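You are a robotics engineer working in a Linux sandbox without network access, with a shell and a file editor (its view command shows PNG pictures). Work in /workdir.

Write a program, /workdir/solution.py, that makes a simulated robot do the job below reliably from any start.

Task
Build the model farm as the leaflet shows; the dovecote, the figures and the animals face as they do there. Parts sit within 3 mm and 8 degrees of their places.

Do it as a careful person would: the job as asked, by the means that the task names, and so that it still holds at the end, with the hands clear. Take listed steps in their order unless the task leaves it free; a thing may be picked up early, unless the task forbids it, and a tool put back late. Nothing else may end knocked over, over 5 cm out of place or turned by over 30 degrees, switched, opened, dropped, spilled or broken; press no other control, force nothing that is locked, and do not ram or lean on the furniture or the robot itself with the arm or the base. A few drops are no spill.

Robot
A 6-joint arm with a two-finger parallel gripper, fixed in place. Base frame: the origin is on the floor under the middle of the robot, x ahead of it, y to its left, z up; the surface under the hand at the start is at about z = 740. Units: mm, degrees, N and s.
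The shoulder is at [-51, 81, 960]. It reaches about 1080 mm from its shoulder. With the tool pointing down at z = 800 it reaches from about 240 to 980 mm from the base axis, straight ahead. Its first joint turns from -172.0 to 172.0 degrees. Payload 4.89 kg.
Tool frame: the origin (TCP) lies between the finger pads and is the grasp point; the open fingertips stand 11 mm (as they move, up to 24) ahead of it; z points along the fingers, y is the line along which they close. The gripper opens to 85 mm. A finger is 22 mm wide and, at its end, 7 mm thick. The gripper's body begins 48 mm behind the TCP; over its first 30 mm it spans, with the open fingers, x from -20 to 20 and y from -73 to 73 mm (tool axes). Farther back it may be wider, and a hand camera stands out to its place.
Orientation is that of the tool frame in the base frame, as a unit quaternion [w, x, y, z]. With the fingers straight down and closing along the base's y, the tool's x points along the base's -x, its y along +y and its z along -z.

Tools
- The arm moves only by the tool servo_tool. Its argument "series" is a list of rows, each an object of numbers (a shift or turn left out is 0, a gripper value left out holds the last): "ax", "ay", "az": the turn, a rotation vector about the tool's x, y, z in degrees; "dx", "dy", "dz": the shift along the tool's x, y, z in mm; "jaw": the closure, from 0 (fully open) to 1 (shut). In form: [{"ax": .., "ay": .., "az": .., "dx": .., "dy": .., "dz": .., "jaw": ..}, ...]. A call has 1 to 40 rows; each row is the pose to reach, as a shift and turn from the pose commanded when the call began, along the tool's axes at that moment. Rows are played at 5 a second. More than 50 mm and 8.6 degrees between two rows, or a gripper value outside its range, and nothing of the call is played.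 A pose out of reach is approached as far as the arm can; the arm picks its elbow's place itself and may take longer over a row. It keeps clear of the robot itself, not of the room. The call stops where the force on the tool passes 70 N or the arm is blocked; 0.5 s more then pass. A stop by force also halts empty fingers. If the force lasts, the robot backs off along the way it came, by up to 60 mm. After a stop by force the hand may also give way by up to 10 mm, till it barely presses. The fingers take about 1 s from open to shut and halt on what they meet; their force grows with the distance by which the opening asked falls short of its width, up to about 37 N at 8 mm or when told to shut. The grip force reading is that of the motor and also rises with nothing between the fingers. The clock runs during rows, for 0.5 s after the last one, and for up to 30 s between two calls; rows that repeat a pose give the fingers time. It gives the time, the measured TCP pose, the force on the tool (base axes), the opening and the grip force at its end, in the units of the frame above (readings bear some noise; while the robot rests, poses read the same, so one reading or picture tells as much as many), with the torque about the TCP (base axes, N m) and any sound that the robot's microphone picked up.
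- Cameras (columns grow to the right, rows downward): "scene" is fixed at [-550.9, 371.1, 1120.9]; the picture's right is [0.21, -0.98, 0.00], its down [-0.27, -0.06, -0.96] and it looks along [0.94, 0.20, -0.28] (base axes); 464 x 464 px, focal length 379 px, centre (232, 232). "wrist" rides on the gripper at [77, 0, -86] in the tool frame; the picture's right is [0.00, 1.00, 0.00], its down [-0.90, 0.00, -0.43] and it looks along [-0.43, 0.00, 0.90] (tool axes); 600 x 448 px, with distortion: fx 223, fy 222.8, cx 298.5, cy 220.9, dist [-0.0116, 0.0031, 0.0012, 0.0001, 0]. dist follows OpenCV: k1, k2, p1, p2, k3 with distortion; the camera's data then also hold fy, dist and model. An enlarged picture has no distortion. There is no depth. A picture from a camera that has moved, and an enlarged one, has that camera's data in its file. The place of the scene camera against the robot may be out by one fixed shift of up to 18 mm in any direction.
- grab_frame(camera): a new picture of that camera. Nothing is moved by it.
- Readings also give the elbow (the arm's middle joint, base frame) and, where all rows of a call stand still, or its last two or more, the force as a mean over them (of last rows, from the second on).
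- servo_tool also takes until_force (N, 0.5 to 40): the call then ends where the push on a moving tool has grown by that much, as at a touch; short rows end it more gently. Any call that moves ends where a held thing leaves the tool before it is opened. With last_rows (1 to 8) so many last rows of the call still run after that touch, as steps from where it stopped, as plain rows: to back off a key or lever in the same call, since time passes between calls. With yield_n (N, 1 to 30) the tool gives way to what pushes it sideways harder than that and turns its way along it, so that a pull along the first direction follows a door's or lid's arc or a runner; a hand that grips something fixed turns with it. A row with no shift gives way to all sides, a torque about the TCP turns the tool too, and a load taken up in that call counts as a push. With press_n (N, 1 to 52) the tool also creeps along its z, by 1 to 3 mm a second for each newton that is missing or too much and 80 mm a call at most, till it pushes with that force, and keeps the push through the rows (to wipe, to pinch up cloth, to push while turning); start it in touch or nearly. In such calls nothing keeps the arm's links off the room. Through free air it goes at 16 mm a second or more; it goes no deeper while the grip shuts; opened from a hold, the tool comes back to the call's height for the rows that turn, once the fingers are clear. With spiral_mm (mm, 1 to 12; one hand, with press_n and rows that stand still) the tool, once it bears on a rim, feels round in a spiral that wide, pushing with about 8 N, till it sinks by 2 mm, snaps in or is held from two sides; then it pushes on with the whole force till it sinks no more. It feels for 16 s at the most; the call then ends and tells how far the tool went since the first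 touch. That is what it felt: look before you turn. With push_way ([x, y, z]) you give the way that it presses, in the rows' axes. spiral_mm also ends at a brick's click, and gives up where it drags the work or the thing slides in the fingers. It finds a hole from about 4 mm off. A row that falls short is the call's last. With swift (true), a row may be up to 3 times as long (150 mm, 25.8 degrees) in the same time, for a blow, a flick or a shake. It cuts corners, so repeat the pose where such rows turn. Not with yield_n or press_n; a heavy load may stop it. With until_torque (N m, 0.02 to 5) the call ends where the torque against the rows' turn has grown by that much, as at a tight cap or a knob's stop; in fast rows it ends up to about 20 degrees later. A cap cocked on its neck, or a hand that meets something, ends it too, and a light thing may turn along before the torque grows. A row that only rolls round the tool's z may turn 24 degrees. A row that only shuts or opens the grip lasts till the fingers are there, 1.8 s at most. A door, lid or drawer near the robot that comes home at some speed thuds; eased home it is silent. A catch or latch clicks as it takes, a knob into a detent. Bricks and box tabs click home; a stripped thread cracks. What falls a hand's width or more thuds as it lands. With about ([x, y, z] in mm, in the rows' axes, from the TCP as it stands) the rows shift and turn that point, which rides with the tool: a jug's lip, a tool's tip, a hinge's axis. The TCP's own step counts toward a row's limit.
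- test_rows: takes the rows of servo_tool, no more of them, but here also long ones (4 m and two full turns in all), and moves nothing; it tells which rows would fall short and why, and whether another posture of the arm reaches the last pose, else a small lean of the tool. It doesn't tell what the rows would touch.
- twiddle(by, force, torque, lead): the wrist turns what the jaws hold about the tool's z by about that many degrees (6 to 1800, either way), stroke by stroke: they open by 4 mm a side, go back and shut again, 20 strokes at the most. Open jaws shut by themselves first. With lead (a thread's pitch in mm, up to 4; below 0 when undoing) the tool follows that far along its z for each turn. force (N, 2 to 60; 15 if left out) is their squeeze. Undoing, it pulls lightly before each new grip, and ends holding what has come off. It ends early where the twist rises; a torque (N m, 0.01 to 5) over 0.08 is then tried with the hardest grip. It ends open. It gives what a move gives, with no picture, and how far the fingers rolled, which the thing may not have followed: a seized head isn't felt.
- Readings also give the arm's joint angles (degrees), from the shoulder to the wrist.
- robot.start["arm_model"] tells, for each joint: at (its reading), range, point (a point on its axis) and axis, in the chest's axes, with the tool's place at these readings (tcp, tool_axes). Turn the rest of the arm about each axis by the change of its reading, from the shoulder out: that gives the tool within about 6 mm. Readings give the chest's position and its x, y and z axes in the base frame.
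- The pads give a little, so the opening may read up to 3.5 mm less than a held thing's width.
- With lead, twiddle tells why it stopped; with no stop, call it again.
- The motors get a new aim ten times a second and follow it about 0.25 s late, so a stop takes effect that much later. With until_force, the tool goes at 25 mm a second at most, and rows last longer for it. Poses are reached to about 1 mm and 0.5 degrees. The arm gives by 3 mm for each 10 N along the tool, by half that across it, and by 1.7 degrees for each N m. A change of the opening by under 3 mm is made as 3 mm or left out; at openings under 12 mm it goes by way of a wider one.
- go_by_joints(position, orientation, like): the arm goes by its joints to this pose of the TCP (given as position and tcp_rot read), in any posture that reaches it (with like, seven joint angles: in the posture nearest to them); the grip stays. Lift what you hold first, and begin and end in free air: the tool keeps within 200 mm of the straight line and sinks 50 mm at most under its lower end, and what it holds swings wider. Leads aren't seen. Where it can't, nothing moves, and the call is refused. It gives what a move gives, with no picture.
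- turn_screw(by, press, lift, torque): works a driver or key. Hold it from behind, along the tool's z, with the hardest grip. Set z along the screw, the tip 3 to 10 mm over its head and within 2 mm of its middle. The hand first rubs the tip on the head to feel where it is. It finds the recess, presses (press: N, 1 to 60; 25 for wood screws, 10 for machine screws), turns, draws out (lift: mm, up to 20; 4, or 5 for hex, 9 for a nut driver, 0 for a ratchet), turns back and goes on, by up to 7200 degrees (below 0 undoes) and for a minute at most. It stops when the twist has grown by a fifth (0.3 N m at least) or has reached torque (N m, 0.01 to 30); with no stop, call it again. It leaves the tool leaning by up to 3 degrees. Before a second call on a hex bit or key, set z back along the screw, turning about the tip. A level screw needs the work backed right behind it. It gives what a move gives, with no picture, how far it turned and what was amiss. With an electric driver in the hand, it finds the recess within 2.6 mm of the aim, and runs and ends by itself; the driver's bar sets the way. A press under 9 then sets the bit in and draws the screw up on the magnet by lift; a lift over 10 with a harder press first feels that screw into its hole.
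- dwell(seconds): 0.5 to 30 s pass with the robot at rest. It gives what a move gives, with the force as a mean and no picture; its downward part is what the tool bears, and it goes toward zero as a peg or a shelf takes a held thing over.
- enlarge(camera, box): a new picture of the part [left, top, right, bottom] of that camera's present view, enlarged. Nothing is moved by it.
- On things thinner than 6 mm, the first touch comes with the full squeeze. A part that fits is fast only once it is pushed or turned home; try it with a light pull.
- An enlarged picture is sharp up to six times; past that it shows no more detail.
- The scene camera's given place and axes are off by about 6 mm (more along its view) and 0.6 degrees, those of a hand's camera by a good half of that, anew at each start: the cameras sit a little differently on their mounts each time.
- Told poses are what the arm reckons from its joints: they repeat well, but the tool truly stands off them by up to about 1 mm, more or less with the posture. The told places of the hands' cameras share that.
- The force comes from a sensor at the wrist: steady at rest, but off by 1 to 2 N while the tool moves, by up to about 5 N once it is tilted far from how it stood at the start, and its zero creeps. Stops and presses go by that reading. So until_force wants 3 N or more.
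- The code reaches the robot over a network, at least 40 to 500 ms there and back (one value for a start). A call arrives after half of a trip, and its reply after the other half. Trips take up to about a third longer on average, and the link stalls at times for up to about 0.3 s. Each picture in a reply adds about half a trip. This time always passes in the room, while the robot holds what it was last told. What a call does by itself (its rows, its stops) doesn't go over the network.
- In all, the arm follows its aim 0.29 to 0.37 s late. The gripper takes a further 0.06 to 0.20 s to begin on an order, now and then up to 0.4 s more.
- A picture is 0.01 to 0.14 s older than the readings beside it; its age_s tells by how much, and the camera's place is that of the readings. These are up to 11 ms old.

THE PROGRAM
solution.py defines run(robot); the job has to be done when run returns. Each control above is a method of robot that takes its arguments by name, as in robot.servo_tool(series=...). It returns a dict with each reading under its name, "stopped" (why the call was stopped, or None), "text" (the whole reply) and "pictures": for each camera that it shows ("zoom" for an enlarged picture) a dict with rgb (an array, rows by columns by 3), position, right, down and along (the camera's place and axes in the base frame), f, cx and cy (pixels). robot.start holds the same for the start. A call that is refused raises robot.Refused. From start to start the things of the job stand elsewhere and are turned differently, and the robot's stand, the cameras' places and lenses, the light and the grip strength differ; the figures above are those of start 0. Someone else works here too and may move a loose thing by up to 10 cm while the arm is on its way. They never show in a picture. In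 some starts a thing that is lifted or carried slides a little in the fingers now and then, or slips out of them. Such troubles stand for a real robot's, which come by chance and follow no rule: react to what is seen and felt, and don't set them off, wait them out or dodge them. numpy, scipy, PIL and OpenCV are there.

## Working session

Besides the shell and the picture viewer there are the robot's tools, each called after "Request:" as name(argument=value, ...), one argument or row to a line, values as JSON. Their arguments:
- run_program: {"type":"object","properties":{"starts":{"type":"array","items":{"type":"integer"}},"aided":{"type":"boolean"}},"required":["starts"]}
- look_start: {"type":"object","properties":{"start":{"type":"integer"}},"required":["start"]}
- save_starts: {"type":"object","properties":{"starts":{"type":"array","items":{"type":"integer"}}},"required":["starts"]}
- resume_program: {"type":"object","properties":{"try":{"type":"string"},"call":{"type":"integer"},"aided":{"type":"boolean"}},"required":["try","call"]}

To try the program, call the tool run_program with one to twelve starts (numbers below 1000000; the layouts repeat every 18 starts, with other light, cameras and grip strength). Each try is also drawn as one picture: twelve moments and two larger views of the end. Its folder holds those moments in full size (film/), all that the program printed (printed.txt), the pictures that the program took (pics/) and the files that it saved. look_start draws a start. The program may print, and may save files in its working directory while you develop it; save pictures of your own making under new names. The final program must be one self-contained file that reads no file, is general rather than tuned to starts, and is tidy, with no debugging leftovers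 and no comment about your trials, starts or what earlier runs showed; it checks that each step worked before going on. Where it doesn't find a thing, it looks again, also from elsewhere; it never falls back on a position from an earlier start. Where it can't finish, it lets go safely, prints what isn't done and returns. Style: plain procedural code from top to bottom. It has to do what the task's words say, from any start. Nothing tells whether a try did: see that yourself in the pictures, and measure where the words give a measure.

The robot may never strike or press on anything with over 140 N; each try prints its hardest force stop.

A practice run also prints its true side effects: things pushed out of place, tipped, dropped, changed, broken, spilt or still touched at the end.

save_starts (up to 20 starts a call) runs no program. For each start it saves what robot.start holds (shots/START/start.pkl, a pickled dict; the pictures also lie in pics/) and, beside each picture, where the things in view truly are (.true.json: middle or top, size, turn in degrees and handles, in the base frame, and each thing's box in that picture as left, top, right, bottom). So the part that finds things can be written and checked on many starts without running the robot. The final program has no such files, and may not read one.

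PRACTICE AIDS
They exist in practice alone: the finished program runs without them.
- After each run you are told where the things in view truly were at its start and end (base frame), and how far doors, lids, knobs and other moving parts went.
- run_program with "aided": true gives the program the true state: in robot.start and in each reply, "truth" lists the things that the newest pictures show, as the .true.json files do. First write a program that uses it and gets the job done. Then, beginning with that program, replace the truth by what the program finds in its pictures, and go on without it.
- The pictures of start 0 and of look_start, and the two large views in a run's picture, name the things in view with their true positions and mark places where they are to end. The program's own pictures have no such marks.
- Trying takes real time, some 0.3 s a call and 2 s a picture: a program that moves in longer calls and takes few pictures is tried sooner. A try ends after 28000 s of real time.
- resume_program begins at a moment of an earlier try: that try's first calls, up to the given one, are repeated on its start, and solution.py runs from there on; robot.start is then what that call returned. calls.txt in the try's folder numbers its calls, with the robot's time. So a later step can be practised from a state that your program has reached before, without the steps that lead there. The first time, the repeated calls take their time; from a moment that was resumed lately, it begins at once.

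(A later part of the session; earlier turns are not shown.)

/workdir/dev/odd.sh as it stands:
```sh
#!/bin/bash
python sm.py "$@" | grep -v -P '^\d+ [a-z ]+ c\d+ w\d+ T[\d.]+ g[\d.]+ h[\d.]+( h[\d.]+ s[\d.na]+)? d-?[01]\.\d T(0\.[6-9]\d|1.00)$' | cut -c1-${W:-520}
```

```bash
cd /workdir/dev; W=420 ./odd.sh 027_start3602 027_start3611 027_start3614 2>&1 | cut -c1-420 | head -150
```

```text
== 027_start3602
 <note plate 0.98 [ 0.02 0.08 -0. ] -0.01> <barn roof> <barn roof 1.06 [-305. -119. -0.] t0 y180> <canopy> <canopy 1.05 [ 394. -108. 6.] t78 y-102>
330 long wall c1 w12 T1.00 g12.0 <note DROP [-275. 82. 128.]> <long wall 0.72 [-274. 80. 0.] t0 y-1>
387 long wall c2 w12 T0.76 g12.0 <note DROP [-237. 79. 128.]> <long wall 0.22 [-74. 69. 10.] t0 y0> <long wall 1.27 [-244. 92. 22.] t109 y8>
439 long wall HOP c31 w75 T0.72 g74.8 h0.94
513 post c2 w14 T0.98 g14.0 h0.88 h0.84 s1.00 d8.7 PR0.1 T0.96
553 post c2 w14 T0.99 g14.0 <note DROP [-325. 11. 114.]> <post 1.18 [-325. 11. -0.] t0 y90>
600 post c3 w14 T1.00 g14.0 <note DROP [-303. 9. 138.]> <post 0.26 [-275. 9. 0.] t0 y-0> <post 1.20 [-298. 10. 8.] t0 y-82>
760 barn roof c3 w18 T0.83 g17.9 <note DROP [-177. -35. 171.]> <801 lost short wall 0.42 0.43> <barn roof 0.12 [-75. 35. 78.] t0 y-0> <short wall 0.39 [-133. 39. 10.] t0 y2> <barn roof 0.95 [-191. -28. 14.] t10 y96> <short wall 0.67 [-128. 37. 97.] t174 y-0> <short wall 0.36 [-133. 40. 10.] t0 y1> <short wall 0.50 [-171. -95. 42.] t4 y-84> <short wall 0.34 [-133. 39. 10.] t0 y1> <short wall 0.44 [-131. 41. 12.] t5 y2
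1004 barn roof HOP c16 w18 T0.76 g17.9 h0.70
1035 short wall HOP c27 w75 T0.23 <1052 lost beam 0.39 0.92> <beam 0.65 [-75. -2. 73.] t0 y-1> <short wall 0.97 [-134. 39. 10.] t0 y0>
1052 barn roof c5 w18 T0.79 g17.9 <note DROP [ -38. -112. 168.]> <1089 lost beam 0.41 0.51> <1089 lost shepherd 0.66 22.52> <barn roof 0.05 [-75. 35. 78.] t0 y-0> <beam 0.53 [-75. -2. 73.] t0 y0> <shepherd 0.79 [210. -20. -0.] t0 y-90> <barn roof 1.03 [ -38. -114. 14.] t13 y137> <beam 1.00 [-67. 3. 89.] t173 y176> <1108 lost shepherd 0.59 22.45> <shepherd 0.96 [210. -20. -0.] t0 y0> <1123 lost post 0.39 0.54> <beam 0
1123 beam c2 w18 T0.96 g17.9 h0.90 h0.90 s0.90 d-0.6 T0.91 <post -0.23 [-275. 10. -0.] t0 y-0> <post 0.71 [104. 128. 3.] t90 y-90> <post -1.00 [-325. 10. 0.] t0 y0> <post 0.92 [120. 183. 13.] t90 y83>
1187 barn roof HOP c18 w18 T0.79 g17.9 h0.81 <no plan post> <slide None> <post -1.00 [-325. 10. 0.] t0 y0> <post 0.88 [225. 165. 8.] t89 y-96> <post -1.00 [-325. 10. 0.] t0 y0> <post 0.78 [228. 166. 8.] t83 y105> <no plan post> <slide None> <1267 lost hen keeper 0.72 22.35> <hen keeper 0.93 [320. -10. 0.] t0 y-0> <post -1.00 [-325. 10. 0.] t0 y0> <post 0.86 [227. 165. 11.] t87 y93> <1283 lost dovecote foot 0.88 68.35
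== 027_start3611
127 short wall c1 w12 T0.99 g12.0 <note DROP [-229. -15. 116.]> <short wall -0.13 [-391. 6. 0.] t0 y-180> <short wall 1.13 [-212. -48. 7.] t91 y172>
180 short wall c14 w38 T0.80 g38.0 h0.73 h0.71 s0.99 d11.4 d11.2 GA1.2 H#114:0.76>0.93[-3,2,4d] h0.95 s0.98 d0.8 <note plate 0.98 [-0.15 -0.08 -0.01] 0.0> T0.87
287 long wall c1 w12 T0.95 g12.0 <note DROP [-147. 73. 164.]> <long wall 0.32 [-75. 69. 10.] t0 y0> <long wall 1.11 [-119. 70. 93.] t173 y0>
346 long wall c3 w12 T0.99 g12.0 <note DROP [-98. 71. 190.]> <long wall 0.29 [-74. 69. 10.] t0 y-0> <long wall 0.68 [-77. 139. 11.] t75 y179> <long wall 0.31 [-74. 71. 10.] t1 y-1> <long wall 0.70 [-78. 139. 5.] t68 y-180> <long wall 0.23 [-275. 80. -0.] t0 y90> <long wall 0.75 [-79. 139. 4.] t69 y-180> <no plan long wall> <slide [-50. 0. 0.]> <long wall 0.24 [-75. 69. 10.] t0 y-0> <long wall 0.64 [-114. 67. 31.] t10
== 027_start3614
178 short wall c1 w12 T1.00 g12.1 <note DROP [-97. 10. 192.]> <short wall -1.00 [-390. 80. 0.] t0 y0> <short wall 1.18 [-25. 4. 27.] t90 y-96>
230 short wall HOP c26 w38 T0.88 g37.8 <note DROP [-55. -51. 68.]> <short wall -1.00 [-390. 80. 0.] t0 y0> <short wall 1.14 [-88. -34. 27.] t90 y136>
421 donkey HOP c28 w48 T0.99 g50.3 h0.92
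485 beam c3 w18 T0.75 g17.9 <note DROP [-70. -18. 132.]> <beam 0.20 [-75. -2. 73.] t0 y0> <beam 0.65 [-30. 155. 50.] t96 y-1> <544 lost post 0.37 0.41> <beam 0.26F [-76. -2. 73.] t0 y0> <post 0.30 [-135. -2. 10.] t0 y-0> <beam 0.91 [-83. -24. 63.] t136 y-32> <post 0.71 [-66. 151. 52.] t92 y-101> <post -1.00 [-325. 10. 0.] t0 y0> <post 0.57 [-27. 143. 35.] t88 y99> <post 0.48 [-135. -2. 10.] t0 y-0> <post 0.75 [-80. 1
742 beam HOP c18 w18 T0.73 g17.9 H#366:0.64>0.83[-1,4,-1d] <no plan post> <slide [ -0. -25. 0.]> <post 0.83 [-134. -3. 10.] t0 y0>
800 beam c3 w18 T0.69 g17.9 <note DROP [-62. -39. 133.]> <beam 0.25 [-75. -2. 73.] t0 y0> <beam 1.04 [-63. -38. 20.] t1 y-43>
854 beam c6 w18 T0.83 g17.9 <note DROP [-71. -30. 113.]> <beam 0.26 [-76. -2. 73.] t0 y1> <beam 1.11 [-64. -38. 20.] t4 y136>
971 well c2 w38 T0.98 g37.8 <note DROP [108. -22. 83.]> <1014 lost dovecote loft 0.96 48.06> <dovecote loft> <well 0.12 [299. 66. -0.] t0 y90> <dovecote loft 1.30 [ 200. -150. -0.] t1 y90> <well 1.22 [104. -24. 20.] t0 y179> <1031 lost dovecote loft 0.94 48.11> <dovecote loft> <dovecote loft 1.23 [ 200. -150. 0.] t0 y90>
1031 well c4 w38 T1.00 g37.8 <note DROP [115. -24. 83.]> <well 0.19 [ 51. -49. 10.] t0 y-0> <well 1.26 [105. -24. 20.] t1 y176>
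1083 well c4 w38 T0.97 g37.8 <note DROP [ 65. -44. 83.]> <well 0.49 [ 50. -49. 10.] t0 y-0> <well 1.21 [ 55. -42. 20.] t3 y159>
1202 canopy HOP c27 w40 T0.97 g40.2 <note DROP [ 383. -209. 65.]> <canopy -1.00 [ 50. -48. 28.] t0 y0> <canopy 0.27 [ 238. -158. 92.] t143 y-173> <canopy 0.05 [ 50. -48. 28.] t3 y-0> <canopy 0.66F [-51. 139. 46.] t86 y-157> <canopy -1.00 [ 50. -48. 28.] t0 y0> <canopy 0.41 [ 130. -230. 49.] t155 y-174> <canopy 0.12 [ 50. -48. 28.] t7 y-0> <canopy 0.65 [ 26. 199. 78.] t168 y10> <canopy -1.00 [ 50. -48. 28.] t0 y0> <ca
1743 canopy HOP c41 w32 T0.52 g0.0 <canopy 0.33 [ 50. -47. 28.] t7 y-0> <canopy 0.70 [-42. 190. 75.] t161 y4> <canopy -1.00 [ 50. -48. 28.] t0 y0> <canopy 0.69 [ 25. 199. 63.] t167 y9>
1792 canopy HOP c40 w40 T0.56 g0.0 <canopy 0.27 [ 50. -48. 28.] t7 y-0> <canopy 0.74 [ 51. 202. 63.] t168 y10> <canopy -1.00 [ 50. -48. 28.] t0 y0> <canopy 0.74 [ 50. 203. 63.] t168 y10>
1839 canopy HOP c43 w4 T0.69 g0.0 <canopy 0.14 [ 51. -47. 28.] t7 y-0> <canopy 0.74 [ 48. 213. 58.] t149 y4> <canopy -1.00 [ 50. -48. 28.] t0 y0> <canopy 0.71 [ 50. 203. 62.] t167 y11>
1885 canopy HOP c44 w4 T0.51 g0.0 <canopy 0.14 [ 50. -48. 28.] t4 y0> <canopy 0.68 [ 51. 204. 61.] t162 y6>
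```

```bash
cd /workdir/dev; cat src/i_work.py src/j_run.py; cat dtrace.py
```

```text
# ------------------------------------------------------------------------------------------------------------ finding

def sitter(job, place):
    """The part that sits in a place, or None."""
    return next((part for part in job.parts if part.pose is not None and sits(part.kind, part.pose, place)), None)


def lose(part):
    part.last, part.pose = part.last if part.pose is None else part.pose, None


def fit_plate(job, views, shifts):
    """The plate's pose as the views show it, sought from each of the shifts, and the mean share of matched edges."""
    others = [(shape, T, 1.5) for shape, T, _ in obstacles(job)[1:]]
    fits = [fit_pose(job.lawn, pose(shift) @ job.plate, views, others, (6, 4, 2, 1), (3, 3, .05, .01, .01, 1))
            for shift in shifts]
    trace(job, "plate", np.array([mean_share(fits[0][1])]), fits[0][0][:3, 3], turn_vector(fits[0][0])[2])  # DEV
    return max(((T, mean_share(shares)) for T, shares in fits), key=lambda fit: fit[1])


def track_plate(job, views):
    """The plate lies loose. If the views hint that it has been pushed, it is pictured anew from all sides, and all
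    that is on it goes along."""
    T, share = fit_plate(job, views, [0 * X])
    if share < .3 or share > .55 and np.abs(apply(T, job.lawn.every) - apply(job.plate, job.lawn.every)).max() > 1.3:
        T, share = fit_plate(job, plate_views(job), cube(0 * X, (5, 5, 0))[::2].tolist() + [0 * X])
        trace(job, "note plate", share, T[:3, 3], turn_vector(T)[2])  # DEV
        if share > .6:
            for thing in [part for part in (sitter(job, place) for place in job.places) if part] + job.places:
                thing.pose = T @ inverse(job.plate) @ thing.pose
            job.plate = T


def refit(job, part, views, reaches, slack):
    """Fits a part's pose anew. Gives the share of its edges that were matched, the pose and how many views showed it."""
    others = obstacles(job, part)
    fits = [fit_pose(part.kind.shape, part.pose @ T, views, others, reaches, slack) for T in part.kind.play]
    T, shares = fits[np.argmax([mean_share(shares, 0) + .04 * (k == 0) for k, (_, shares) in enumerate(fits)])]
    return mean_share(shares, 0), true_facing(part.kind, T, views, others), np.isfinite(shares).sum()


def review(job, views):
    """Checks each known part that two or more of the views show; one that is not where it was counts as lost."""
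    track_plate(job, views)
    for part in [part for part in job.parts if part.pose is not None]:
        share, T, count = refit(job, part, views_of(part.kind, part.pose, views), (1.5, 1, .8), (1, 1, .3, .7, .7, 2))
        if count > 1:  # DEV
            trace(job, "review", part.kind.name, float(share), distance(part.kind, part.pose, T))  # DEV
        if count > 1 and (share < .45 or distance(part.kind, part.pose, T) > 3):
            lose(part)


def survey(job, azimuths, rows):
    """Pictures the table in rows of tiles from several sides and finds all parts. Gives the views."""
    tiles = [(x, y, 15) for x in (-420, -140, 140, 420) for y in rows[::1 if x in (-420, 140) else -1]]
    views = []
    map_heights(job)
    for azimuth in azimuths:
        tiles.reverse()
        for tile in tiles:
            views += look(job, np.array(tile), (140, 95, 20), azimuth, 33, 380)
    review(job, views)
    find_parts(job, views, (TABLE_AREA[0], (rows[0] - 94, rows[-1] + 110)))
    return views


def look_around(job, spot, radius, least=.68):
    """Pictures the surroundings of a spot from four sides and finds the parts there anew."""
    views = []
    map_heights(job)
    for azimuth, slant in ((-150, 35), (-30, 35), (90, 20), (-90, 42)):
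        views += look(job, np.r_[spot[:2], 20], (radius + 30, radius + 30, 20), azimuth, slant, 230 + radius)
    review(job, views)
    region = [np.clip((middle - radius, middle + radius), *span) for middle, span in zip(spot, TABLE_AREA)]
    find_parts(job, views, region, least)


def make_sure(job, part):
    """Follows up a hint of a part, if there is one. Tells whether the part's pose is known then."""
    if part.hint is not None:
        lose(part)
        look_around(job, apply(part.hint, part.kind.centre), 70)
        part.hint = None
    return part.pose is not None


def recover(job, part):
    """Tells whether a part's pose is known or can be found. It is sought where it was and all over the table, then
    again with the gap by the leaflet, and at last where it was with less rigour."""
    spot = None if part.last is None else apply(part.last, part.kind.centre)
    for radius, azimuths, rows in ((130, (-115, -15, 150), (-160, 25)), (190, (-165, -65, 40), (-160, 10, 180))):
        if not make_sure(job, part) and len(rows) > 2:
            close_in(job)
        if part.pose is None and spot is not None:
            look_around(job, spot, radius)
        if not make_sure(job, part):
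            survey(job, azimuths, rows)
    if not make_sure(job, part) and spot is not None:
        look_around(job, spot, 60, .45)
        part.hint = None
    return part.pose is not None


# ----------------------------------------------------------------------------------------------------------- handling

FAR = 16  # a part that has moved farther than this in the fingers is put down and gripped anew
HOPS = np.array(sorted(itertools.product(range(-2, 3), range(-2, 3), [0]), key=np.linalg.norm)[:13])


def picture_of(job, kind, T, margin):
    points = apply(T, kind.corners)
    return snap(job, np.vstack([points + margin * way for way in (X, -X, Y, -Y)]))


def still_there(job, part, view, least, slack):
    """Checks that at least such a share of a part's edges shows where it should, and that it faces as was thought.
    Corrects its pose."""
    share, T, _ = refit(job, part, [view], (2.5, 1.5, 1, .7), slack)
    trace(job, "there", part.kind.name, share, T[:3, 3] - part.pose[:3, 3], turn_vector(T @ inverse(part.pose)))  # DEV
    if share < least or np.linalg.norm(apply(T, part.kind.centre) - apply(part.pose, part.kind.centre)) > 6:
        lose(part)
        return False
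    turned, part.pose = angle(T[:3, 0], part.pose[:3, 0]) > 45, T
    return not turned


def let_go(job, gap):
    """Opens the fingers and draws the hand back till it is clear of everything."""
    set_jaw(job, gap)
    map_heights(job)
    back = job.tool @ pose(-45 * Z)
    clear = clear_of_all(job, back, 85)
    move(job, glide(job, job.tool, back, 9) + glide(job, back, clear, 20) + [clear] * 2)


def release(job, part, gap):
    part.last = job.tool @ job.held
    let_go(job, min(gap, 85))


def hover(job, tool, gap):
    """Travels to a pose a little way back from this one, with the fingers so far open. Tells whether it got there."""
    map_heights(job)
    return travel(job, clear_of_all(job, tool @ pose(-45 * Z), gap), gap)


def grasp(job, tool, deeper=0):
    """Goes in to a pose, and so much deeper if there is room, and shuts the fingers there. Tells whether it got there."""
    back, near, end = (tool @ pose(depth * Z) for depth in (-45, -4, deeper))
    if move(job, glide(job, job.tool, back, 5) + glide(job, back, near, 5) + [near], until_force=5):
        move(job, glide(job, job.tool, end, 1) + [end] * 2, until_force=5)
    there = (inverse(tool) @ job.tool)[2, 3] > -1.5
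    if there:
        set_jaw(job, 0)
    return there


def pick_up(job, part, plan, tries):
    """Grips a part and lifts it, if it is still where it was seen, and tells whether it did. job.held is then its pose
    in the tool's frame."""
    gap = min(plan.width + plan.spare, 85)
    if not hover(job, part.pose @ plan.grip, gap):
        part.failed.append(plan.grip)
        return False
    view = picture_of(job, part.kind, part.pose, 12)
    if not still_there(job, part, view, max(.35, .68 - .08 * tries), (1.5, 1.5, .1, .1, .1, 2)):
        return False
    tool = part.pose @ plan.grip
    there = grasp(job, tool, 2.5 if plan.width < 8 else 0)
    trace(job, "gripped", part.kind.name, there, plan.width, job.gap)  # DEV
    if not there or not -6 < job.gap - plan.width < 3.5 or job.gap < 2:
        part.failed.append(plan.grip)
        let_go(job, gap)
        lose(part)
        return False
    off = inverse(job.tool) @ tool
    job.held = pose(off[:3, 3] * (1, 0, 1)) @ turn(Y, turn_vector(off)[1]) @ inverse(plan.grip)
    job.hold = job.gap
    lose(part)
    map_heights(job)
    move(job, [raised(job.tool, height) for height in (2, 5, 9, 14, 20, 20)])
    return True


def slide(job, part, shift):
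    """Presses on a part with the shut fingertips and draws it along the ground."""
    points = apply(part.pose, part.kind.body.skin.at)
    middle = apply(part.pose, part.kind.centre)
    top = np.r_[middle[:2], points[np.linalg.norm((points - middle)[:, :2], axis=1) < 8, 2].max()]
    tools = np.array([pose(top + Z * 11 * np.sin(np.radians(abs(lean)))) @ turn(Z, yaw) @ turn(Y, 180 + lean)
                      @ pose(-finger_tip(0) * Z) for yaw in range(0, 360, 15) for lean in (0, -15, 15, -30, 30)])
    costs = sum(room_cost(job, pose(step + 3 * Z) @ tools, np.zeros(len(tools), int), {0: 0})[0] for step in (0 * X, shift))
    tool, shares = tools[costs.argmin()], np.r_[0, np.linspace(0, 1, 5 + int(np.linalg.norm(shift) / 7)), 1]
    part.pose = pose(shift) @ part.pose
    lose(part)
    if np.isfinite(costs).any() and travel(job, clear_of_all(job, raised(tool, 25), job.gap), 0):
        if go(job, raised(tool, 5), stride=5, until_force=4) and feel(job, -Z, [.7] * 14, 3):
            move(job, [pose(shift * share) @ job.tool for share in shares], press_n=5, push_way=downwards(job))
        go(job, raised(job.tool, 50), stride=10)


def downwards(job):
    return (-Z @ job.aim[:3, :3]).round(4).tolist()


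def sinking(job):
    """The way in which a part slides between the pads, in the tool's frame."""
    return unit(np.multiply(downwards(job), (1, 0, 1)))


def holding(job):
    return job.gap > max(job.hold - 3.5, 1.5)


def height_over(job, held, goal):
    return (job.tool @ held - goal)[2, 3]


def fit_held(job, kind, held, view, give=1.):
    """Fits a held part's pose in the tool's frame to a view. Gives a merit and the pose. The merit is the share of
    matched edges; where few edges show, it stays near the middle."""
    twist = 1.5 if kind.build in (finial, cypress, *FIGURES) else .7
    rock = 3 if kind.build is sheep else .7
    T, shares = fit_pose(kind.true, job.tool @ held, [view], obstacles(job), (1.5 * give, 1.5, 1, .7, .5),
                         (give, .6, .5 * give ** 2, rock, 2 * give, twist), job.tool)
    count = len(outline(kind.true, T, view, obstacles(job) + view.hand)[0])
    return (np.nan_to_num(shares[0]) * count + .6 * 20) / (count + 20), inverse(job.tool) @ T


def far_slips(job, kind, view):
    """Of all poses to which the held part may have slid and swung between the pads, the few that suit a view best."""
    shifts = np.array([pose((x, 0, z)) for x in range(-24, 25, 3) for z in range(-3, 58, 3)])
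    poses = np.vstack([shifts @ turn(Y, swing) @ job.held for swing in range(-48, 49, 6)])
    x, y, z = spread(poses, kind.body.skin.at[:600]).T
    padded = (np.abs(x) < 11) & (np.abs(z - finger_tip(job.gap) + PAD / 2) < PAD / 2)
    poses = poses[np.abs(np.where(padded, y, -99).max(0) - np.where(padded, y, 99).min(0) - job.gap) < 3]
    prepare(job, [view], [])
    return distinct(kind, poses, WEIGHTS @ likeness(job, kind, job.tool @ poses, [view], 80, 3))


def see_held(job, kind, view, gauged):
    """How the held part sits in the hand, as a view shows it: a merit and the pose.

    As a rule it sits as it did, but it may have slid and swung. If its height has just been gauged, after it failed
    to go in, then a swing or a shift to the side is likely.
    """
    fits = [fit_held(job, kind, job.held, view)]
    if gauged or fits[0][0] < .8:
        shifts = np.outer((0, -3, 3), np.cross(Y, sinking(job))) if gauged else np.outer((0, 4, 8), sinking(job))
        guesses = [pose(shift) @ turn(Y, swing) @ job.held for shift in shifts for swing in (0, -7, 7)]
        fits += [fit_held(job, kind, guess, view, 1.6) for guess in guesses + far_slips(job, kind, view)]
    doubts = [(.06 if gauged and abs(height_over(job, T, job.tool @ job.held)) < 2.5 else .16)
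              + .15 * (distance(kind, job.held, T) > FAR) + (merit < .68) for merit, T in fits[1:]]
    best = np.argmax([merit - doubt for (merit, _), doubt in zip(fits, [0] + doubts)])
    job.fits = fits  # DEV
    trace(job, "held", kind.name, best, fits[0][0], max(f[0] for f in fits) if best == 0 else fits[best][0], (fits[best][1] @ inverse(job.held))[:3, 3], turn_vector(fits[best][1] @ inverse(job.held)), "HELD", job.held[:3].round(4).ravel().tolist())  # DEV
    return fits[best]


def see_seat(job, place, T, view):
    """The share of a place's edges that a view shows, and by how much the place lies off its expected pose. T is the
    pose of the part that is to go there."""
    others = [(part.kind.shape, part.pose, 1.5) for part in job.parts
              if part.pose is not None and part.kind.build not in place.bearers] + [(place.kind.shape, T, .6)]
    U, shares = fit_pose(place.seat, job.plate, [view], others, (3, 2, 1.3, .8, .5),
                         (1.2, 1.2, .15, .01, .01, .7 if place.bearers else .1), raised(place.pose, place.kind.depth))
    seat = U @ inverse(job.plate) if shares[0] > .5 else np.eye(4)
    trace(job, "seat", shares, apply(seat, place.pose[:3, 3]) - place.pose[:3, 3], turn_vector(seat)[2])  # DEV
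    return shares[0], seat


def carry(job, kind, goal, gauged=False):
    """Takes the held part over its goal, so high that it hits nothing if it slides down in the fingers, and looks at
    it there. Tells whether it got there and sits about as it did."""
    before, load = job.held, apply(job.held, kind.cloud)
    load = np.vstack([load, load + Z * max(finger_tip(job.gap) - load[:, 2].min() - 10, 0)])
    tool = goal @ inverse(job.held)
    tool = raised(tool, 18 - headroom(job.wide[-1:], tool[None], np.vstack([hand(round(job.gap)).cloud, load]))[0, 0])
    if not (any(holding(job) and travel(job, tool, load=load) for _ in range(3)) and holding(job)):
        return False
    merit, job.held = see_held(job, kind, picture_of(job, kind, job.tool @ job.held, 20), gauged)
    return merit > .35 and distance(kind, before, job.held) < FAR


def spare_spot(job, part):
    """A pose on open ground in which the held part can be left with the least turning, or None."""
    grips = [(inverse(job.held), round(job.gap))]
    rests = sorted(part.kind.rests, key=lambda down: -down @ job.held[2, :3])
    return next((spot for spot in (free_spot(job, part, down, grips, grips) for down in rests) if spot is not None), None)


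def put_down(job, part, goal):
    """Lowers the held part to a pose on open ground. If none is given, or the part has slid too far for it, it goes to
    a spare spot."""
    for _ in range(3):
        goal = spare_spot(job, part) if goal is None and holding(job) else goal
        if goal is not None and carry(job, part.kind, goal):
            target = raised(goal, 9) @ inverse(job.held)
            if move(job, glide(job, job.tool, target, 4) + [target], until_force=4):
                feel(job, -Z, [.7] * 28 + [2] * 30, 3)
            part.pose = raised(job.tool @ job.held, -height_over(job, job.held, goal))
            return
        goal = None
    if holding(job):
        feel(job, -Z, [2] * 150, 3)


def touch_down(job, goal, depth):
    """Brings the held part over its goal and lowers it till it meets something, slowly at the socket's rim and floor."""
    seat, height = goal @ inverse(job.held), height_over(job, job.held, goal)
    over = raised(seat, height)
    move(job, glide(job, job.tool, over, 2)[:-1] + [over] * 2)
    heights = np.r_[height:depth + 2.5:-1.3, depth + 2.5:depth - 2:-.6, depth - 2.5:1.5:-1, 1.5:-5:-.6]
    if move(job, [raised(seat, level) for level in heights[heights < height]], until_force=4):
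        feel(job, -Z, [.8] * 15)
    trace(job, "down", height_over(job, job.held, goal))  # DEV


def lift_off(job, height):
    move(job, [raised(job.aim, rise) for rise in np.linspace(1, height, 4)])


def line_up(job, place, goal):
    """Lowers the held part till it is just over its place, and looks at both. Gives the goal as it is seen there, or
    None if the place is not as it should be."""
    kind = place.kind
    over = raised(goal, kind.depth + 9) @ inverse(job.held)
    move(job, glide(job, job.tool, over, 4) + [over] * 2, until_force=4)
    if blind(job, job.tool[None], goal[:3, 3] + (kind.depth + 9) * Z)[0] or not holding(job):
        return goal
    view = picture_of(job, kind, job.tool @ job.held, 26)
    before = job.held  # DEV
    merit, job.held = fit_held(job, kind, job.held, view)
    trace(job, "held", kind.name, 0, merit, merit, (job.held @ inverse(before))[:3, 3], turn_vector(job.held @ inverse(before)), "HELD", before[:3].round(4).ravel().tolist())  # DEV
    share, seat = see_seat(job, place, job.tool @ job.held, view)
    return None if share < .5 and place.tries < 3 else seat @ goal


def insert(job, depth, felt, goal, firm, attempt):
    """Leads the held part from just over its goal into it. Tells whether it went in, both by its pose in the hand as
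    it is seen and as it was felt.

    The first two attempts go straight in, and in the second a firm grip feels round in a spiral; later ones try spot
    after spot.
    """
    for number, shift in enumerate(HOPS[:1 if attempt < 2 else None]):
        if number:
            lift_off(job, depth + 4.5 - min(height_over(job, job.held, goal), depth))
        if holding(job):
            touch_down(job, pose(shift @ job.farm[:3, :3]) @ goal, depth)
        left = height_over(job, job.held, goal)
        if holding(job) and 1.5 < left < (depth + 9 if firm and attempt < 2 else depth - 4):
            spiral = {"spiral_mm": 2.5} if attempt == 1 and left > depth - 4 else {}
            move(job, [job.aim] * 5, press_n=8, push_way=downwards(job), **spiral)
            trace(job, "spiral" if spiral else "press", height_over(job, job.held, goal))  # DEV
        left = max(height_over(job, job.held, goal), height_over(job, felt, goal))
        if not holding(job) or left < depth / 2 - .5:
            return holding(job) and left > -5
    return False


def gauge(job, goal, depth):
    """Touches the rim beside a socket with the held part, to feel how far this has sunk in the fingers. Tells whether
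    the rim is about where it should be."""
    lift_off(job, depth + 5 - min(height_over(job, job.held, goal), 0))
    goals = np.array([pose(apply(turn(Z, heading), 4.5 * X)) @ goal for heading in (45, 135, 225, 315)])
    costs = room_cost(job, raised(goals, depth) @ inverse(job.held), np.full(4, round(job.gap)), {0: 0})[0]
    touch_down(job, goals[costs.argmin()], depth)
    early = height_over(job, job.held, goal) - depth
    trace(job, "gauge", early)  # DEV
    if 1.2 < early < FAR:
        job.held = pose(sinking(job) * early / (sinking(job) @ downwards(job))) @ job.held
    return -5 < early < FAR


def set_in(job, place, plan):
    """Carries the held part to its place and sets it in. Gives its pose there, or None if it did not go in."""
    kind = place.kind
    for attempt in range(4):
        felt = job.held
        goal = line_up(job, place, plan.goal) if carry(job, kind, plan.goal, attempt % 2) else None
        if goal is None or insert(job, kind.depth, felt, goal, kind.grips.flaws[plan.number] < 5, attempt):
            return goal
        job.held = felt
        if attempt == 3 or not holding(job) or not gauge(job, goal, kind.depth):
            return None


def check_place(job, part):
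    """Looks whether the plate has moved and whether a part that was just let go of stands in its place."""
    view = snap(job, np.vstack([apply(part.pose, part.kind.corners), cube((*part.pose[:2, 3] * .6, 10), (110, 80, 10))]))
    track_plate(job, [view])
    still_there(job, part, view, .6, (1, 1, .5, .5, .5, 2))


def straighten(job, part, place):
    """Stands the leaning canopy upright in its holes, by a pinch across its eaves."""
    grips = part.kind.grips
    map_heights(job, part)
    costs = room_cost(job, place.pose @ grips.tools, grips.widths, {16: 0})[0] + grips.flaws
    costs[(np.abs(grips.tools[:, 1, 1]) < .99) | (grips.widths < 20)] = np.inf
    grip, gap = grips.tools[costs.argmin()], grips.widths[costs.argmin()] + 18
    trace(job, "note straighten", angle(part.pose[:3, 2], Z), costs.min())  # DEV
    if np.isfinite(costs).any() and hover(job, place.pose @ grip, gap):
        view = picture_of(job, part.kind, place.pose, 24)
        grasp(job, see_seat(job, place, part.pose, view)[1] @ place.pose @ grip)
        let_go(job, gap)
        part.pose = place.pose
        check_place(job, part)


def carry_out(job, part, place, plan):
    """Takes a part to a rest or into its place, as planned."""
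    trace(job, "PLAN", part.kind.name, plan.final, plan.cost, plan.width, plan.spare, plan.grip[:3, 3], "y", plan.grip[:3, 1], "z", plan.grip[:3, 2], "from", part.pose[:3, 3], "to", plan.goal[:3, 3])  # DEV
    if not pick_up(job, part, plan, place.tries):
        return
    if not plan.final:
        put_down(job, part, plan.goal)
        release(job, part, plan.width + 12)
        return
    part.pose = set_in(job, place, plan)
    if part.pose is None:
        part.failed.append(plan.grip)
        put_down(job, part, None)
        release(job, part, plan.width + 12)
        for spot in (apply(part.last, part.kind.centre), 0 * X):
            look_around(job, spot, 140)
        return
    release(job, part, plan.width + 6)
    check_place(job, part)
    for lean in (3, 5):
        if part.kind.build is canopy and part is sitter(job, place) and angle(part.pose[:3, 2], Z) > lean:
            straighten(job, part, place)


def loose_parts(job):
    seated = [sitter(job, place) for place in job.places]
    return [part for part in job.parts if all(part is not other for other in seated)]


def on_plate(job, part):
    points = apply(inverse(job.plate) @ part.pose, part.kind.cloud)
    return (np.abs(points[:, :2] - (-5, 0)) < (147, 80)).all(1).any()


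def shift_one(job, parts, place):
    """Moves one of the parts towards the place that is due, or aside if it belongs elsewhere. If none can be gripped,
    one is slid to where it can. Tells whether there was a way."""
    homes = [next(home for home in job.places if home.kind is part.kind and sitter(job, home) is None) for part in parts]
    plans = [(find_plan(job, part, home, home is not place), part) for part, home in zip(parts, homes)]
    plans = [(plan, part) for plan, part in plans if plan is not None]
    if plans:
        plan, part = min(plans, key=lambda entry: entry[0].cost)
        carry_out(job, part, place, plan)
        return True
    for part, home in zip(parts, homes):
        shift = find_slide(job, part, home)
        trace(job, "no plan", part.kind.name)  # DEV
        trace(job, "slide", shift)  # DEV
        if shift is not None:
            slide(job, part, shift)
            return True
    return False


def fill(job, place):
    """Makes one move towards filling a place. Whatever has fallen on the plate is taken off it first."""
    for part in loose_parts(job):
        if (part.kind is place.kind or part.pose is not None and on_plate(job, part)) and not recover(job, part):
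            place.tries += 3
    known = [part for part in loose_parts(job) if part.pose is not None]
    fallen, due = [part for part in known if on_plate(job, part)], [part for part in known if part.kind is place.kind]
    if not (sitter(job, place) or shift_one(job, fallen, place) or shift_one(job, due, place)):
        place.tries += 2
        close_in(job)
        for part in due:
            lose(part)


# --------------------------------------------------------------------------------------------------------------- job

TRIES = 11  # for each place


def begin(robot):
    """The state of the job. Until the plate is found, the farm's frame is the base frame."""
    start = robot.start
    job = SimpleNamespace(robot=robot, farm=np.eye(4), mount=np.zeros(7), lens=make_view(start["pictures"]["wrist"]),
                          furniture=solid(furniture()), hold=0, held=None,
                          shoulder=np.add(start["chest position"], start["arm_model"]["point"][0]))
    read(job, start)
    job.aim, job.camera = job.tool, inverse(job.told) @ job.lens.told
    set_leaflet(job, pose((152, 132, TABLE)), 575)  # all the room that it may take
    lawn = model(plate(), area=1e4)
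    job.lawn, job.plate = trimmed(lawn, lawn.rim.at[:, 2] > PLATE_TOP - 1), np.eye(4)
    job.parts, job.places = make_parts(job.lawn)
    seams = model([(WOOD, points) for _, points in furniture() + plate()[1:]], area=1e5).rim.at
    job.seams = seams[(seams[:, 2] > TABLE - 1) & (seams[:, 1] < 200)]
    return job


def build(job):
    """Fills the places in the leaflet's order, as long as there is hope."""
    while True:
        place = next((place for place in job.places if sitter(job, place) is None), None)
        if place is None or place.tries > TRIES:
            return
        place.tries += 1
        fill(job, place)


def run(robot):
    job = begin(robot)
    if not calibrate(job):
        print("Not done: the base plate was not found.")
        return
    job.stand = find_leaflet(job, survey(job, (-140, -40, 90), (-160, 25)))
    for part in job.parts:
        recover(job, part)
    for _ in range(3):
        build(job)
        look_around(job, np.zeros(2), 140)
        if all(sitter(job, place) or place.tries > TRIES for place in job.places):
            break
    missing = [place.kind.name for place in job.places if sitter(job, place) is None]
    print("Not done: " + ", ".join(missing) if missing else "The farm is built.")
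import pickle, time, os
cv2.setNumThreads(1)
_T0 = time.time()
_N = [0]
np.set_printoptions(suppress=True, linewidth=220, precision=2)
def trace(job, what, *a):
    f = open("trace.txt", "a")
    if what == "move":
        r, T, o = a
        job.t = r["t"]; _N[0] += 1
        D = inverse(T) @ job.tool
        extra = [l for l in r["text"].split("\n") if l.split(":")[0] not in ("t", "position", "mean force", "tcp_rot", "contact_force", "ft_torque", "grip_width", "finger_force", "elbow", "chest position", "chest axes", "joint angles", "joints allow a turn about the tool's z of")]
        print(f"  mv t={r['t']:.1f} at", job.tool[:3, 3], "err", job.tool[:3, 3] - T[:3, 3], turn_vector(D), "F", job.force, "gap", r["grip_width"], r["finger_force"], o or "", r["stopped"] or "", extra or "", file=f)
    elif what == "snap":
        v = a[0]; v.n = _N[0] = _N[0] + 1
        os.makedirs("v", exist_ok=True)
        pickle.dump(dict(told=v.told, told_f=v.told_f, centre=v.centre, size=v.size, tool=v.tool, gap=job.gap, farm=job.farm, mount=job.mount, truth=a[1].get("truth"),
                         png=cv2.imencode(".png", v.rgb)[1]), open(f"v/{v.n:04d}.pkl", "wb"))
        print(f"  snap {v.n}", file=f)
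    else:
        print(f"[{getattr(job, 't', 0):.0f}s real {time.time() - _T0:.0f} cpu {time.process_time():.0f}]", what, *[np.round(x, 2) if isinstance(x, (float, np.ndarray)) else x for x in a], file=f)
INJECT = 0.3
_travel, _begin, _pick = travel, begin, pick_up
def begin(robot):
    job = _begin(robot)
    job.rng, job.fresh = np.random.default_rng(int(robot.start["pictures"]["wrist"]["rgb"].astype(int).sum())), False
    return job
def pick_up(job, part, plan, tries):
    job.fresh = job.rng.random() < INJECT and tries < 4
    return _pick(job, part, plan, tries)
def travel(job, target, gap=None, load=np.zeros((0, 3))):
    if len(load) and job.fresh:
        job.fresh = False
        poses = route(job, target, np.vstack([hand(round(job.gap)).cloud, load]), 0)
        if leeway(job, np.array(poses)).min() > 0:
            k = job.rng.integers(1, max(2, len(poses) - 4))
            move(job, poses[:k]); trace(job, "note DROP", job.tool[:3, 3].round()); move(job, poses[k:k + 2], min(job.gap + 8, 85)); set_jaw(job, 0)
            return False
    return _travel(job, target, gap, load)
```

```bash
cd /workdir/dev; cat src/g_search.py
```

```text
# ------------------------------------------------------------------------------------------------------------ search

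# Colours as logarithms against the plate's green: brightness and its spread; then for red and for blue against green
# the mean, its change with brightness and the spread.
COLOURS = [(OCHRE, -.01, .31, .15, -.21, .023, -.11, .56, .057), (TILE, -.23, .40, .43, -.24, .070, .08, .18, .059),
           (WALNUT, -.68, .25, .24, .03, .042, .04, -.10, .080), (WALNUT, -.32, .25, .15, -.27, .027, .18, .31, .045),
           (STONE, .13, .27, .02, -.14, .026, .21, .18, .039), (RECESS, -.15, .35, .04, -.05, .030, .18, .10, .043),
           (BRASS, -.27, .34, .20, -.25, .041, -.23, .60, .199), (LEAF, -.25, .34, -.23, .02, .072, .07, .05, .046),
           (MOSS, -.41, .32, -.01, -.02, .038, .05, .01, .071), (GREY, -.02, .27, .01, -.14, .028, .28, .15, .044),
           (WHITE, .24, .27, -.01, -.19, .041, .26, .20, .054), (BLACK, -.60, .35, 0, 0, .052, .26, .01, .079),
           (BLUE, .02, .24, -.24, .09, .087, .49, -.08, .082), (RED, -.30, .37, .56, -.41, .157, .20, .11, .080),
           (CLOAK, -.42, .32, .17, -.04, .032, .14, .04, .046), (STRAW, .13, .25, .09, -.23, .037, .10, .27, .071),
           (LILAC, .22, .20, .02, -.19, .042, .56, -.34, .122), (GRASS, -.01, .15, 0, 0, .020, 0, .13, .030),
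           (WOOD, -.09, .21, .17, -.21, .030, .06, .19, .060), (WOOD, -.42, .18, .20, -.09, .026, .01, -.04, .053)]
BLANK = 64 ** 3
WEIGHTS = np.array([.2, 1])  # of colours and edges


def colour_table(views):
    """For each material and colour code: the log odds that the colour shows this material and not the bare ground."""
    lawn = np.array([(x, y, PLATE_TOP) for x in range(-145, 145, 10) for y in (-80, -35, -22)])
    pixels = [project(view, lawn) for view in views]
    green = np.median(np.vstack([sample(view.rgb, p[None])[0][in_frame(view, p)] for view, p in zip(views, pixels)]), 0)
    r, g, b = np.log((np.indices((64, 64, 64)).reshape(3, -1).T * 4 + 42) / (green + 40)).T
    likely = np.zeros((WOOD + 1, BLANK), np.float32)
    for material, bright, spread0, red, slope1, spread1, blue, slope2, spread2 in COLOURS:
        light = (r + g + b) / 3 - bright
        misfit = ((light / spread0) ** 2 + ((r - g - red - slope1 * light) / spread1) ** 2
                  + ((b - g - blue - slope2 * light) / spread2) ** 2)
        likely[material] += (1 + misfit / 6) ** -4.5 / (spread0 * spread1 * spread2)
    return np.pad(np.clip(np.log(likely / (.5 * likely[WOOD] + .3 * likely[GRASS] + 4)), -2, 2), ((0, 0), (0, 1)))


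def obstacles(job, without=None):
    """All known things but one part, as in_sight() takes them."""
    return [(job.furniture, np.eye(4), -.1)] + [(part.kind.shape, part.pose, .5) for part in job.parts
                                                if part is not without and part.pose is not None]


def stroke(direction, half):
    """A small picture of a line through its middle."""
    x, y = np.meshgrid(*[np.arange(-half, half + 1)] * 2)
    across, along = y * np.cos(direction) - x * np.sin(direction), x * np.cos(direction) + y * np.sin(direction)
    return (np.maximum(1 - np.abs(across), 0) * (np.abs(along) <= half + .3)).astype(np.float32)


def edge_maps(rgb):
    """For eight directions: each pixel's distance from a crisp edge that runs that way. Also the edges' density."""
    logs = np.log(rgb + np.float32(45))
    ways = np.arange(8, dtype=np.float32) * np.pi / 8
    slopes = []
    for blur in (1.1, 3.5):
        dx, dy = (cv2.Sobel(cv2.GaussianBlur(logs, (0, 0), blur), -1, 1 - k, k) / 8 for k in (0, 1))
        across = [cv2.filter2D(dy * np.cos(a) - dx * np.sin(a), -1, stroke(a, 3) / stroke(a, 3).sum()) for a in ways]
        slopes.append(np.sqrt([cv2.transform(slope ** 2, np.ones((1, 3))) for slope in across]))
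    fine, coarse = slopes
    crisp = (fine - coarse > max(.007, 4 * np.percentile(fine[:, ::5, ::5], 25))) & (fine > .85 * fine.max(0))
    edges = crisp & [slope >= cv2.dilate(slope, np.uint8(stroke(a + np.pi / 2, 2) > .4)) for a, slope in zip(ways, fine)]
    maps = np.array([cv2.distanceTransform(np.uint8(~edge), cv2.DIST_L2, 3) for edge in edges])
    return np.minimum(maps * 4, 255).astype(np.uint8), cv2.GaussianBlur(np.float32(np.any(edges, 0)), (0, 0), 7)


def prepare(job, views, covers):
    """Gives each view its edge maps and a colour code for each pixel. The furniture's edges are left blank, and so is
    what the hand or one of the covers may fill."""
    for view in views:
        if view.edges is None:
            view.edges, view.density = edge_maps(view.rgb)
        r, g, b = (cv2.GaussianBlur(view.rgb, (0, 0), .8) >> 2).astype(np.int32).transpose(2, 0, 1)
        view.codes = np.ascontiguousarray(r << 12 | g << 6 | b)
        blank = np.zeros(r.shape, np.uint8)
        blank.put(pixel_numbers(view, project(view, job.seams)), 1)
        for shape, T, _ in covers + view.hand + [job.leaflet]:
            for corners in shape.corners:
                pixels = np.clip(project(view, apply(T, corners)), -9999, 9999).round().astype(np.int32)
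                cv2.fillConvexPoly(blank, cv2.convexHull(pixels), 1)
        view.codes[cv2.dilate(blank, np.ones((5, 5), np.uint8)) > 0] = BLANK
        view.codes[[0, -1]] = view.codes[:, [0, -1]] = BLANK


def pixel_numbers(view, pixels):
    pixels = np.clip(pixels + .5, 0, view.size - 1).astype(np.int32)
    return pixels[..., 1] * view.size[0] + pixels[..., 0]


def likeness(job, kind, poses, views, count=SPOTS, reach=2.):
    """For each pose: the mean log odds of the colours where the part would show in the prepared views, and the share
    of its edges that have an edge within reach."""
    skin, rim = kind.shape.skin, kind.shape.rim
    middles = spread(poses, kind.centre[None])[:, 0]
    totals, weights = np.zeros((2, len(poses))), np.full((2, len(poses)), .03 * count)
    for view in views:
        near = np.flatnonzero(in_frame(view, project(view, middles)))
        sights = (np.einsum("pji,pj->pi", poses[near, :3, :3], view.eye - middles[near]) @ SIGHTS.T).argmax(1)
        points = spread(poses[near], skin.at[:count])
        weight = kind.showing[sights, :count] * (points[..., 2] > job.ground.take(cells(points)) - 1)
        codes = view.codes.take(pixel_numbers(view, project(view, points)))
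        totals[0, near] += (weight * job.colours[skin.material[:count], codes]).sum(1)
        weights[0, near] += weight.sum(1)
        lines = kind.lines[sights, :count]
        pixels = project(view, spread(poses[near], rim.at[lines]))
        along = project(view, spread(poses[near], (rim.at + rim.way)[lines])) - pixels
        numbers = pixel_numbers(view, pixels)
        ways = np.rint(np.arctan2(along[..., 1], along[..., 0]) * 8 / np.pi).astype(np.int32) % 8
        scale = view.f / np.linalg.norm(middles[near] - view.eye, axis=1, keepdims=True)
        misses = view.edges.take(ways * view.codes.size + numbers) / (4 * reach * scale)
        weight = np.where(view.codes.take(numbers) == BLANK, 0, 1)
        totals[1, near] += (weight / (1 + misses ** 2)).sum(1)
        weights[1, near] += .25 * count + .75 * weight.sum(1)
    return totals / weights


def views_of(kind, T, views):
    return [view for view in views if in_frame(view, project(view, apply(T, kind.centre)), 5)]


def judge(job, kind, T, views, others, **options):
    """Fits a pose to the prepared views. Gives a merit from edges and colours, and the pose."""
    views = views_of(kind, T, views)
    T, shares = fit_pose(kind.shape, T, views, others, **options)
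    if np.isnan(shares).all():
        return -1., T
    return np.nanmean(shares) + .2 * likeness(job, kind, T[None], views)[0, 0] - .3 * (np.isfinite(shares).sum() < 2), T


def levelled(kind, T):
    """The pose, turned about the part's centre till it has a face to lie on at the bottom."""
    middle = apply(T, kind.centre)
    return pose(middle) @ turn_onto(min(kind.lies @ T[:3, :3].T, key=lambda way: way[2]), -Z) @ pose(-middle) @ T


def settle(job, kind, fit, views, others):
    """Lays a fitted pose level if it nearly is and the views agree."""
    merit, T = fit[0], levelled(kind, fit[1])
    tilt = np.linalg.norm(turn_vector(T @ inverse(fit[1])))
    if tilt > (24 if kind.build is finial else 12):
        return fit
    sink = headroom([job.heights], T[None], kind.cloud)[0, 0]
    level = judge(job, kind, raised(T, -sink) if abs(sink) < 5 else T, views, others,
                  reaches=(2, 1.2, .8), slack=(3, 3, .05 if abs(sink) < 5 else 1, .01, .01, 5))
    return level if level[0] > merit - (.15 if tilt < 3 else .07) else fit


def true_facing(kind, T, views, others):
    """Of the quarter turns of a pose, the one that the part's one-sided marks bear out best."""
    if kind.marks is None:
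        return T
    poses = [T @ turn(Z, yaw) for yaw in (0, 90, 180, 270)]
    merits = np.array([10., 0, 0, 0])
    for (number, U), view in itertools.product(enumerate(poses), views):
        chosen = outline(kind.marks, U, view, others + view.hand)[0]
        if len(chosen) > 3:
            rim = kind.marks.rim
            pixels, normals, scale = edge_frames(view, apply(U, rim.at[chosen]), rim.way[chosen] @ U[:3, :3].T)
            offset, contrast = find_edges(view, pixels, normals, max(1.5, 1.2 * scale.mean()))
            merits[number] += ((np.abs(offset) < np.maximum(1, .6 * scale)) * np.clip(contrast / .06 - .15, 0, 1) - .3).sum()
    return poses[merits.argmax()]


def lower(job, kind, poses):
    """Lets each pose down till the part touches what lies below."""
    poses[:, 2, 3] -= headroom([job.heights], poses, kind.cloud[:len(kind.corners) + 70])[0]
    return poses


def tumble(kind, count):
    """Random ways in which the part may lie, some of them leaning."""
    leans = RANDOM.normal(size=(count, 3)) * (14, 14, 0) * (RANDOM.random((count, 1)) < .35)
    yaws = RANDOM.uniform(0, 360, (count, 1)) * Z
    poses = np.array([turn_onto(down, -Z) for down in kind.lies])
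    poses = poses[RANDOM.integers(len(poses), size=count) * (RANDOM.random(count) < .8)]
    poses[:, :3, :3] = (Rotation.from_rotvec(leans, degrees=True) * Rotation.from_rotvec(yaws, degrees=True)).as_matrix() @ poses[:, :3, :3]
    return poses


def scatter(job, kind, views, region, count):
    """Random resting poses that put some spot of the part where the views show edges and its colour."""
    x, y = (a.ravel() for a in np.meshgrid(*[np.arange(low, high, 5.) for low, high in region]))
    ground = np.c_[x, y, job.heights.take(cells(np.c_[x, y]))]
    points = np.vstack([ground + Z * height for height in (6, 18, 36)])
    spots = RANDOM.integers(SPOTS, size=count)
    materials, numbers = np.unique(kind.shape.skin.material[spots], return_inverse=True)
    total, seen = np.zeros((len(materials), len(points))), np.ones(len(points))
    for view in views:
        pixels = pixel_numbers(view, project(view, points))
        shown = np.flatnonzero(view.codes.take(pixels) != BLANK)
        total[:, shown] += (job.colours[materials[:, None], view.codes.take(pixels[shown])]
                            + 20 * np.minimum(view.density.take(pixels[shown]), .1) - 1)
        seen[shown] += 1
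    poses = tumble(kind, count)
    poses[:, :3, 3] = -np.einsum("pij,pj->pi", poses[:, :3, :3], kind.shape.skin.at[spots])
    for number, chance in enumerate(np.exp(2.5 * (total + 1) / seen) * (seen > 1)):
        poses[numbers == number, :3, 3] += RANDOM.choice(points, (numbers == number).sum(), p=chance / chance.sum())
    return lower(job, kind, poses)


def jiggle(kind, poses, size):
    """Random changes of the poses: mostly small, now and then a quarter or half turn or a wholly new way to lie."""
    count = len(poses)
    sizes = size * RANDOM.choice((.3, .6, 1), (count, 1))
    turns = RANDOM.normal(size=(count, 3)) * sizes * 50 / np.maximum(np.ptp(kind.corners, axis=0)[[[1, 0, 0], [2, 2, 1]]].max(0) / 2, 12)
    turns = np.einsum("pij,pj->pi", poses[:, :3, :3], turns)
    turns[RANDOM.random(count) < .5, :2] = 0
    flips = np.eye(3)[RANDOM.integers(3, size=count)] * RANDOM.choice((0, 90, 180, 270), (count, 1), p=(.85, .04, .07, .04))
    moved = poses.copy()
    moved[:, :3, :3] = (Rotation.from_rotvec(turns, degrees=True).as_matrix() @ poses[:, :3, :3]
                        @ Rotation.from_rotvec(flips, degrees=True).as_matrix())
    fresh = RANDOM.random(count) < size / 30
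    moved[fresh, :3, :3] = tumble(kind, fresh.sum())[:, :3, :3]
    moved[:, :3, 3] += (poses - moved)[:, :3, :3] @ kind.shape.middle + RANDOM.normal(size=(count, 3)) * sizes
    return moved


def distance(kind, T, U):
    """How far the part's corners move from one pose to the other, at the most; poses that look alike count as one."""
    return np.linalg.norm(spread(U @ np.array(kind.alike), kind.corners) - apply(T, kind.corners), axis=2).max(1).min()


def distinct(kind, poses, merits):
    """The five best poses that differ from each other."""
    best = []
    for T in poses[np.argsort(-merits)[:300]]:
        if len(best) < 5 and all(distance(kind, T, U) > 6 for U in best):
            best.append(T)
    return best


def search(job, kind, views, region):
    """Improves many random poses step by step; no place may take up more than a part of them. Gives the best few."""
    def rate(poses, count, reach):
        on_leaflet = job.ground.take(cells(spread(poses, kind.centre[None])[:, 0])) > 35
        return WEIGHTS @ likeness(job, kind, poses, views, count, reach) - on_leaflet

    poses = scatter(job, kind, views, region, 15000)
    merits = rate(poses, 30, 5)
    for keep, count, size, rounds in ((900, 30, 8, 3), (380, 45, 5, 4), (170, 80, 3, 5), (80, 150, 1.6, 5)):
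        poses = poses[np.argsort(-merits)[:3000]]
        middles = spread(poses, kind.shape.middle[None])[:, 0]
        rivals = np.tril(cdist(middles, middles) < 35, -1).sum(1)
        poses = poses[rivals < keep / 4][:keep]
        for _ in range(rounds):
            tries = np.vstack([poses, lower(job, kind, jiggle(kind, np.tile(poses, (6, 1, 1)), size))])
            merits = rate(tries, count, .8 + size * .4).reshape(7, -1)
            poses, merits = tries[merits.argmax(0) * len(poses) + np.arange(len(poses))], merits.max(0)
    return distinct(kind, poses, merits)


def overlaps(job, part, T):
    """Tells whether the part at this pose would be inside another part, by more than its tenon."""
    points = part.kind.shape.skin.at[:200]
    points = apply(T, points[points[:, 2] > part.kind.depth])
    return any((gaps(shape, apply(inverse(U), points)).min(1) < -1.5).mean() > .06
               or np.linalg.norm(apply(U, shape.middle) - apply(T, part.kind.shape.middle)) < 6
               for shape, U, _ in obstacles(job, part)[1:] if np.linalg.norm(U[:3, 3] - T[:3, 3]) < 170)


def borne(job, kind, T):
    """Tells whether the part at this pose touches known things on all sides of its centre, and so can rest there."""
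    points = apply(T, kind.cloud)
    touching = (points - apply(T, kind.centre))[points[:, 2] < job.wide[1].take(cells(points)) + 3]
    ways = np.array([apply(turn(Z, heading), X) for heading in range(0, 360, 30)])
    return len(touching) > 0 and (touching @ ways.T).max(0).min() > -8


def sits(kind, T, place):
    """Tells whether a part at this pose is in a place. The canopy may lean there."""
    return kind is place.kind and distance(kind, T, place.pose) < (10 if kind.build is canopy else 4.5)


def choose(job, part, guesses, views, least, **options):
    """Gives the part the best of the guessed poses, if the views bear it out. Gives the best one's merit and pose.

    A place that the part may have been set into needs less proof, a pose in which nothing known bears it needs more.
    """
    others = obstacles(job, part)
    fits = [judge(job, part.kind, T, views, others, **options) for T in guesses]
    fits = sorted([fit for fit in fits if not overlaps(job, part, fit[1])],
                  key=lambda fit: -fit[0] - .15 * borne(job, part.kind, fit[1]))
    trace(job, "choose", part.kind.name, *[f"{m:.2f}{'' if borne(job, part.kind, T) else 'F'} {T[:3, 3].round()} t{angle(T[:3, 2], Z):.0f} y{np.degrees(np.arctan2(T[1, 0], T[0, 0])):.0f};" for m, T in fits])  # DEV
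    merit, T = fits[0] if fits else (-1, np.eye(4))
    if any(place.tries and sits(part.kind, T, place) for place in job.places):
        least = min(least, .58)
    elif not borne(job, part.kind, T):
        least = .95
    if merit > least:
        part.pose = true_facing(part.kind, settle(job, part.kind, fits[0], views, others)[1], views, others)
    return merit, T


def find_parts(job, views, region, least=.68):
    """Looks for all lost parts in the views, large ones first: in their slots and places, then where they were last
    and anywhere in the region. There, a find with a middling merit is noted as a hint, to be looked at closely."""
    lost = sorted([part for part in job.parts if part.pose is None], key=lambda part: -len(part.kind.shape.skin.at))
    map_heights(job)
    prepare(job, views, [])
    for part in lost:
        kind, part.hint = part.kind, None
        slots = [pose((*slot, 0)) @ turn(Z, yaw) for slot in kind.slots for yaw in range(0, 360, 90)[:4 // len(kind.alike) + 1]]
        slots += [place.pose @ T for place in job.places if place.kind is kind and place.tries for T in kind.play]
        slots = np.reshape([T for T in slots if not overlaps(job, part, T)], (-1, 4, 4))
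        slots = slots[np.argsort(-WEIGHTS @ likeness(job, kind, slots, views))[:3]]
        choose(job, part, slots, views, least + .02, reaches=(3, 2, 1.2, .8), slack=(2, 2, .3, .7, .7, 2))
    for part in [part for part in lost if part.pose is None]:
        map_heights(job)
        prepare(job, views, obstacles(job)[1:])
        guesses = search(job, part.kind, views, region) + ([] if part.last is None else [part.last])
        merit, T = choose(job, part, guesses, views, least, reaches=(3, 2, 1.2, .8))
        part.hint = T if .45 < merit < 1 and borne(job, part.kind, T) else None
    map_heights(job)
```

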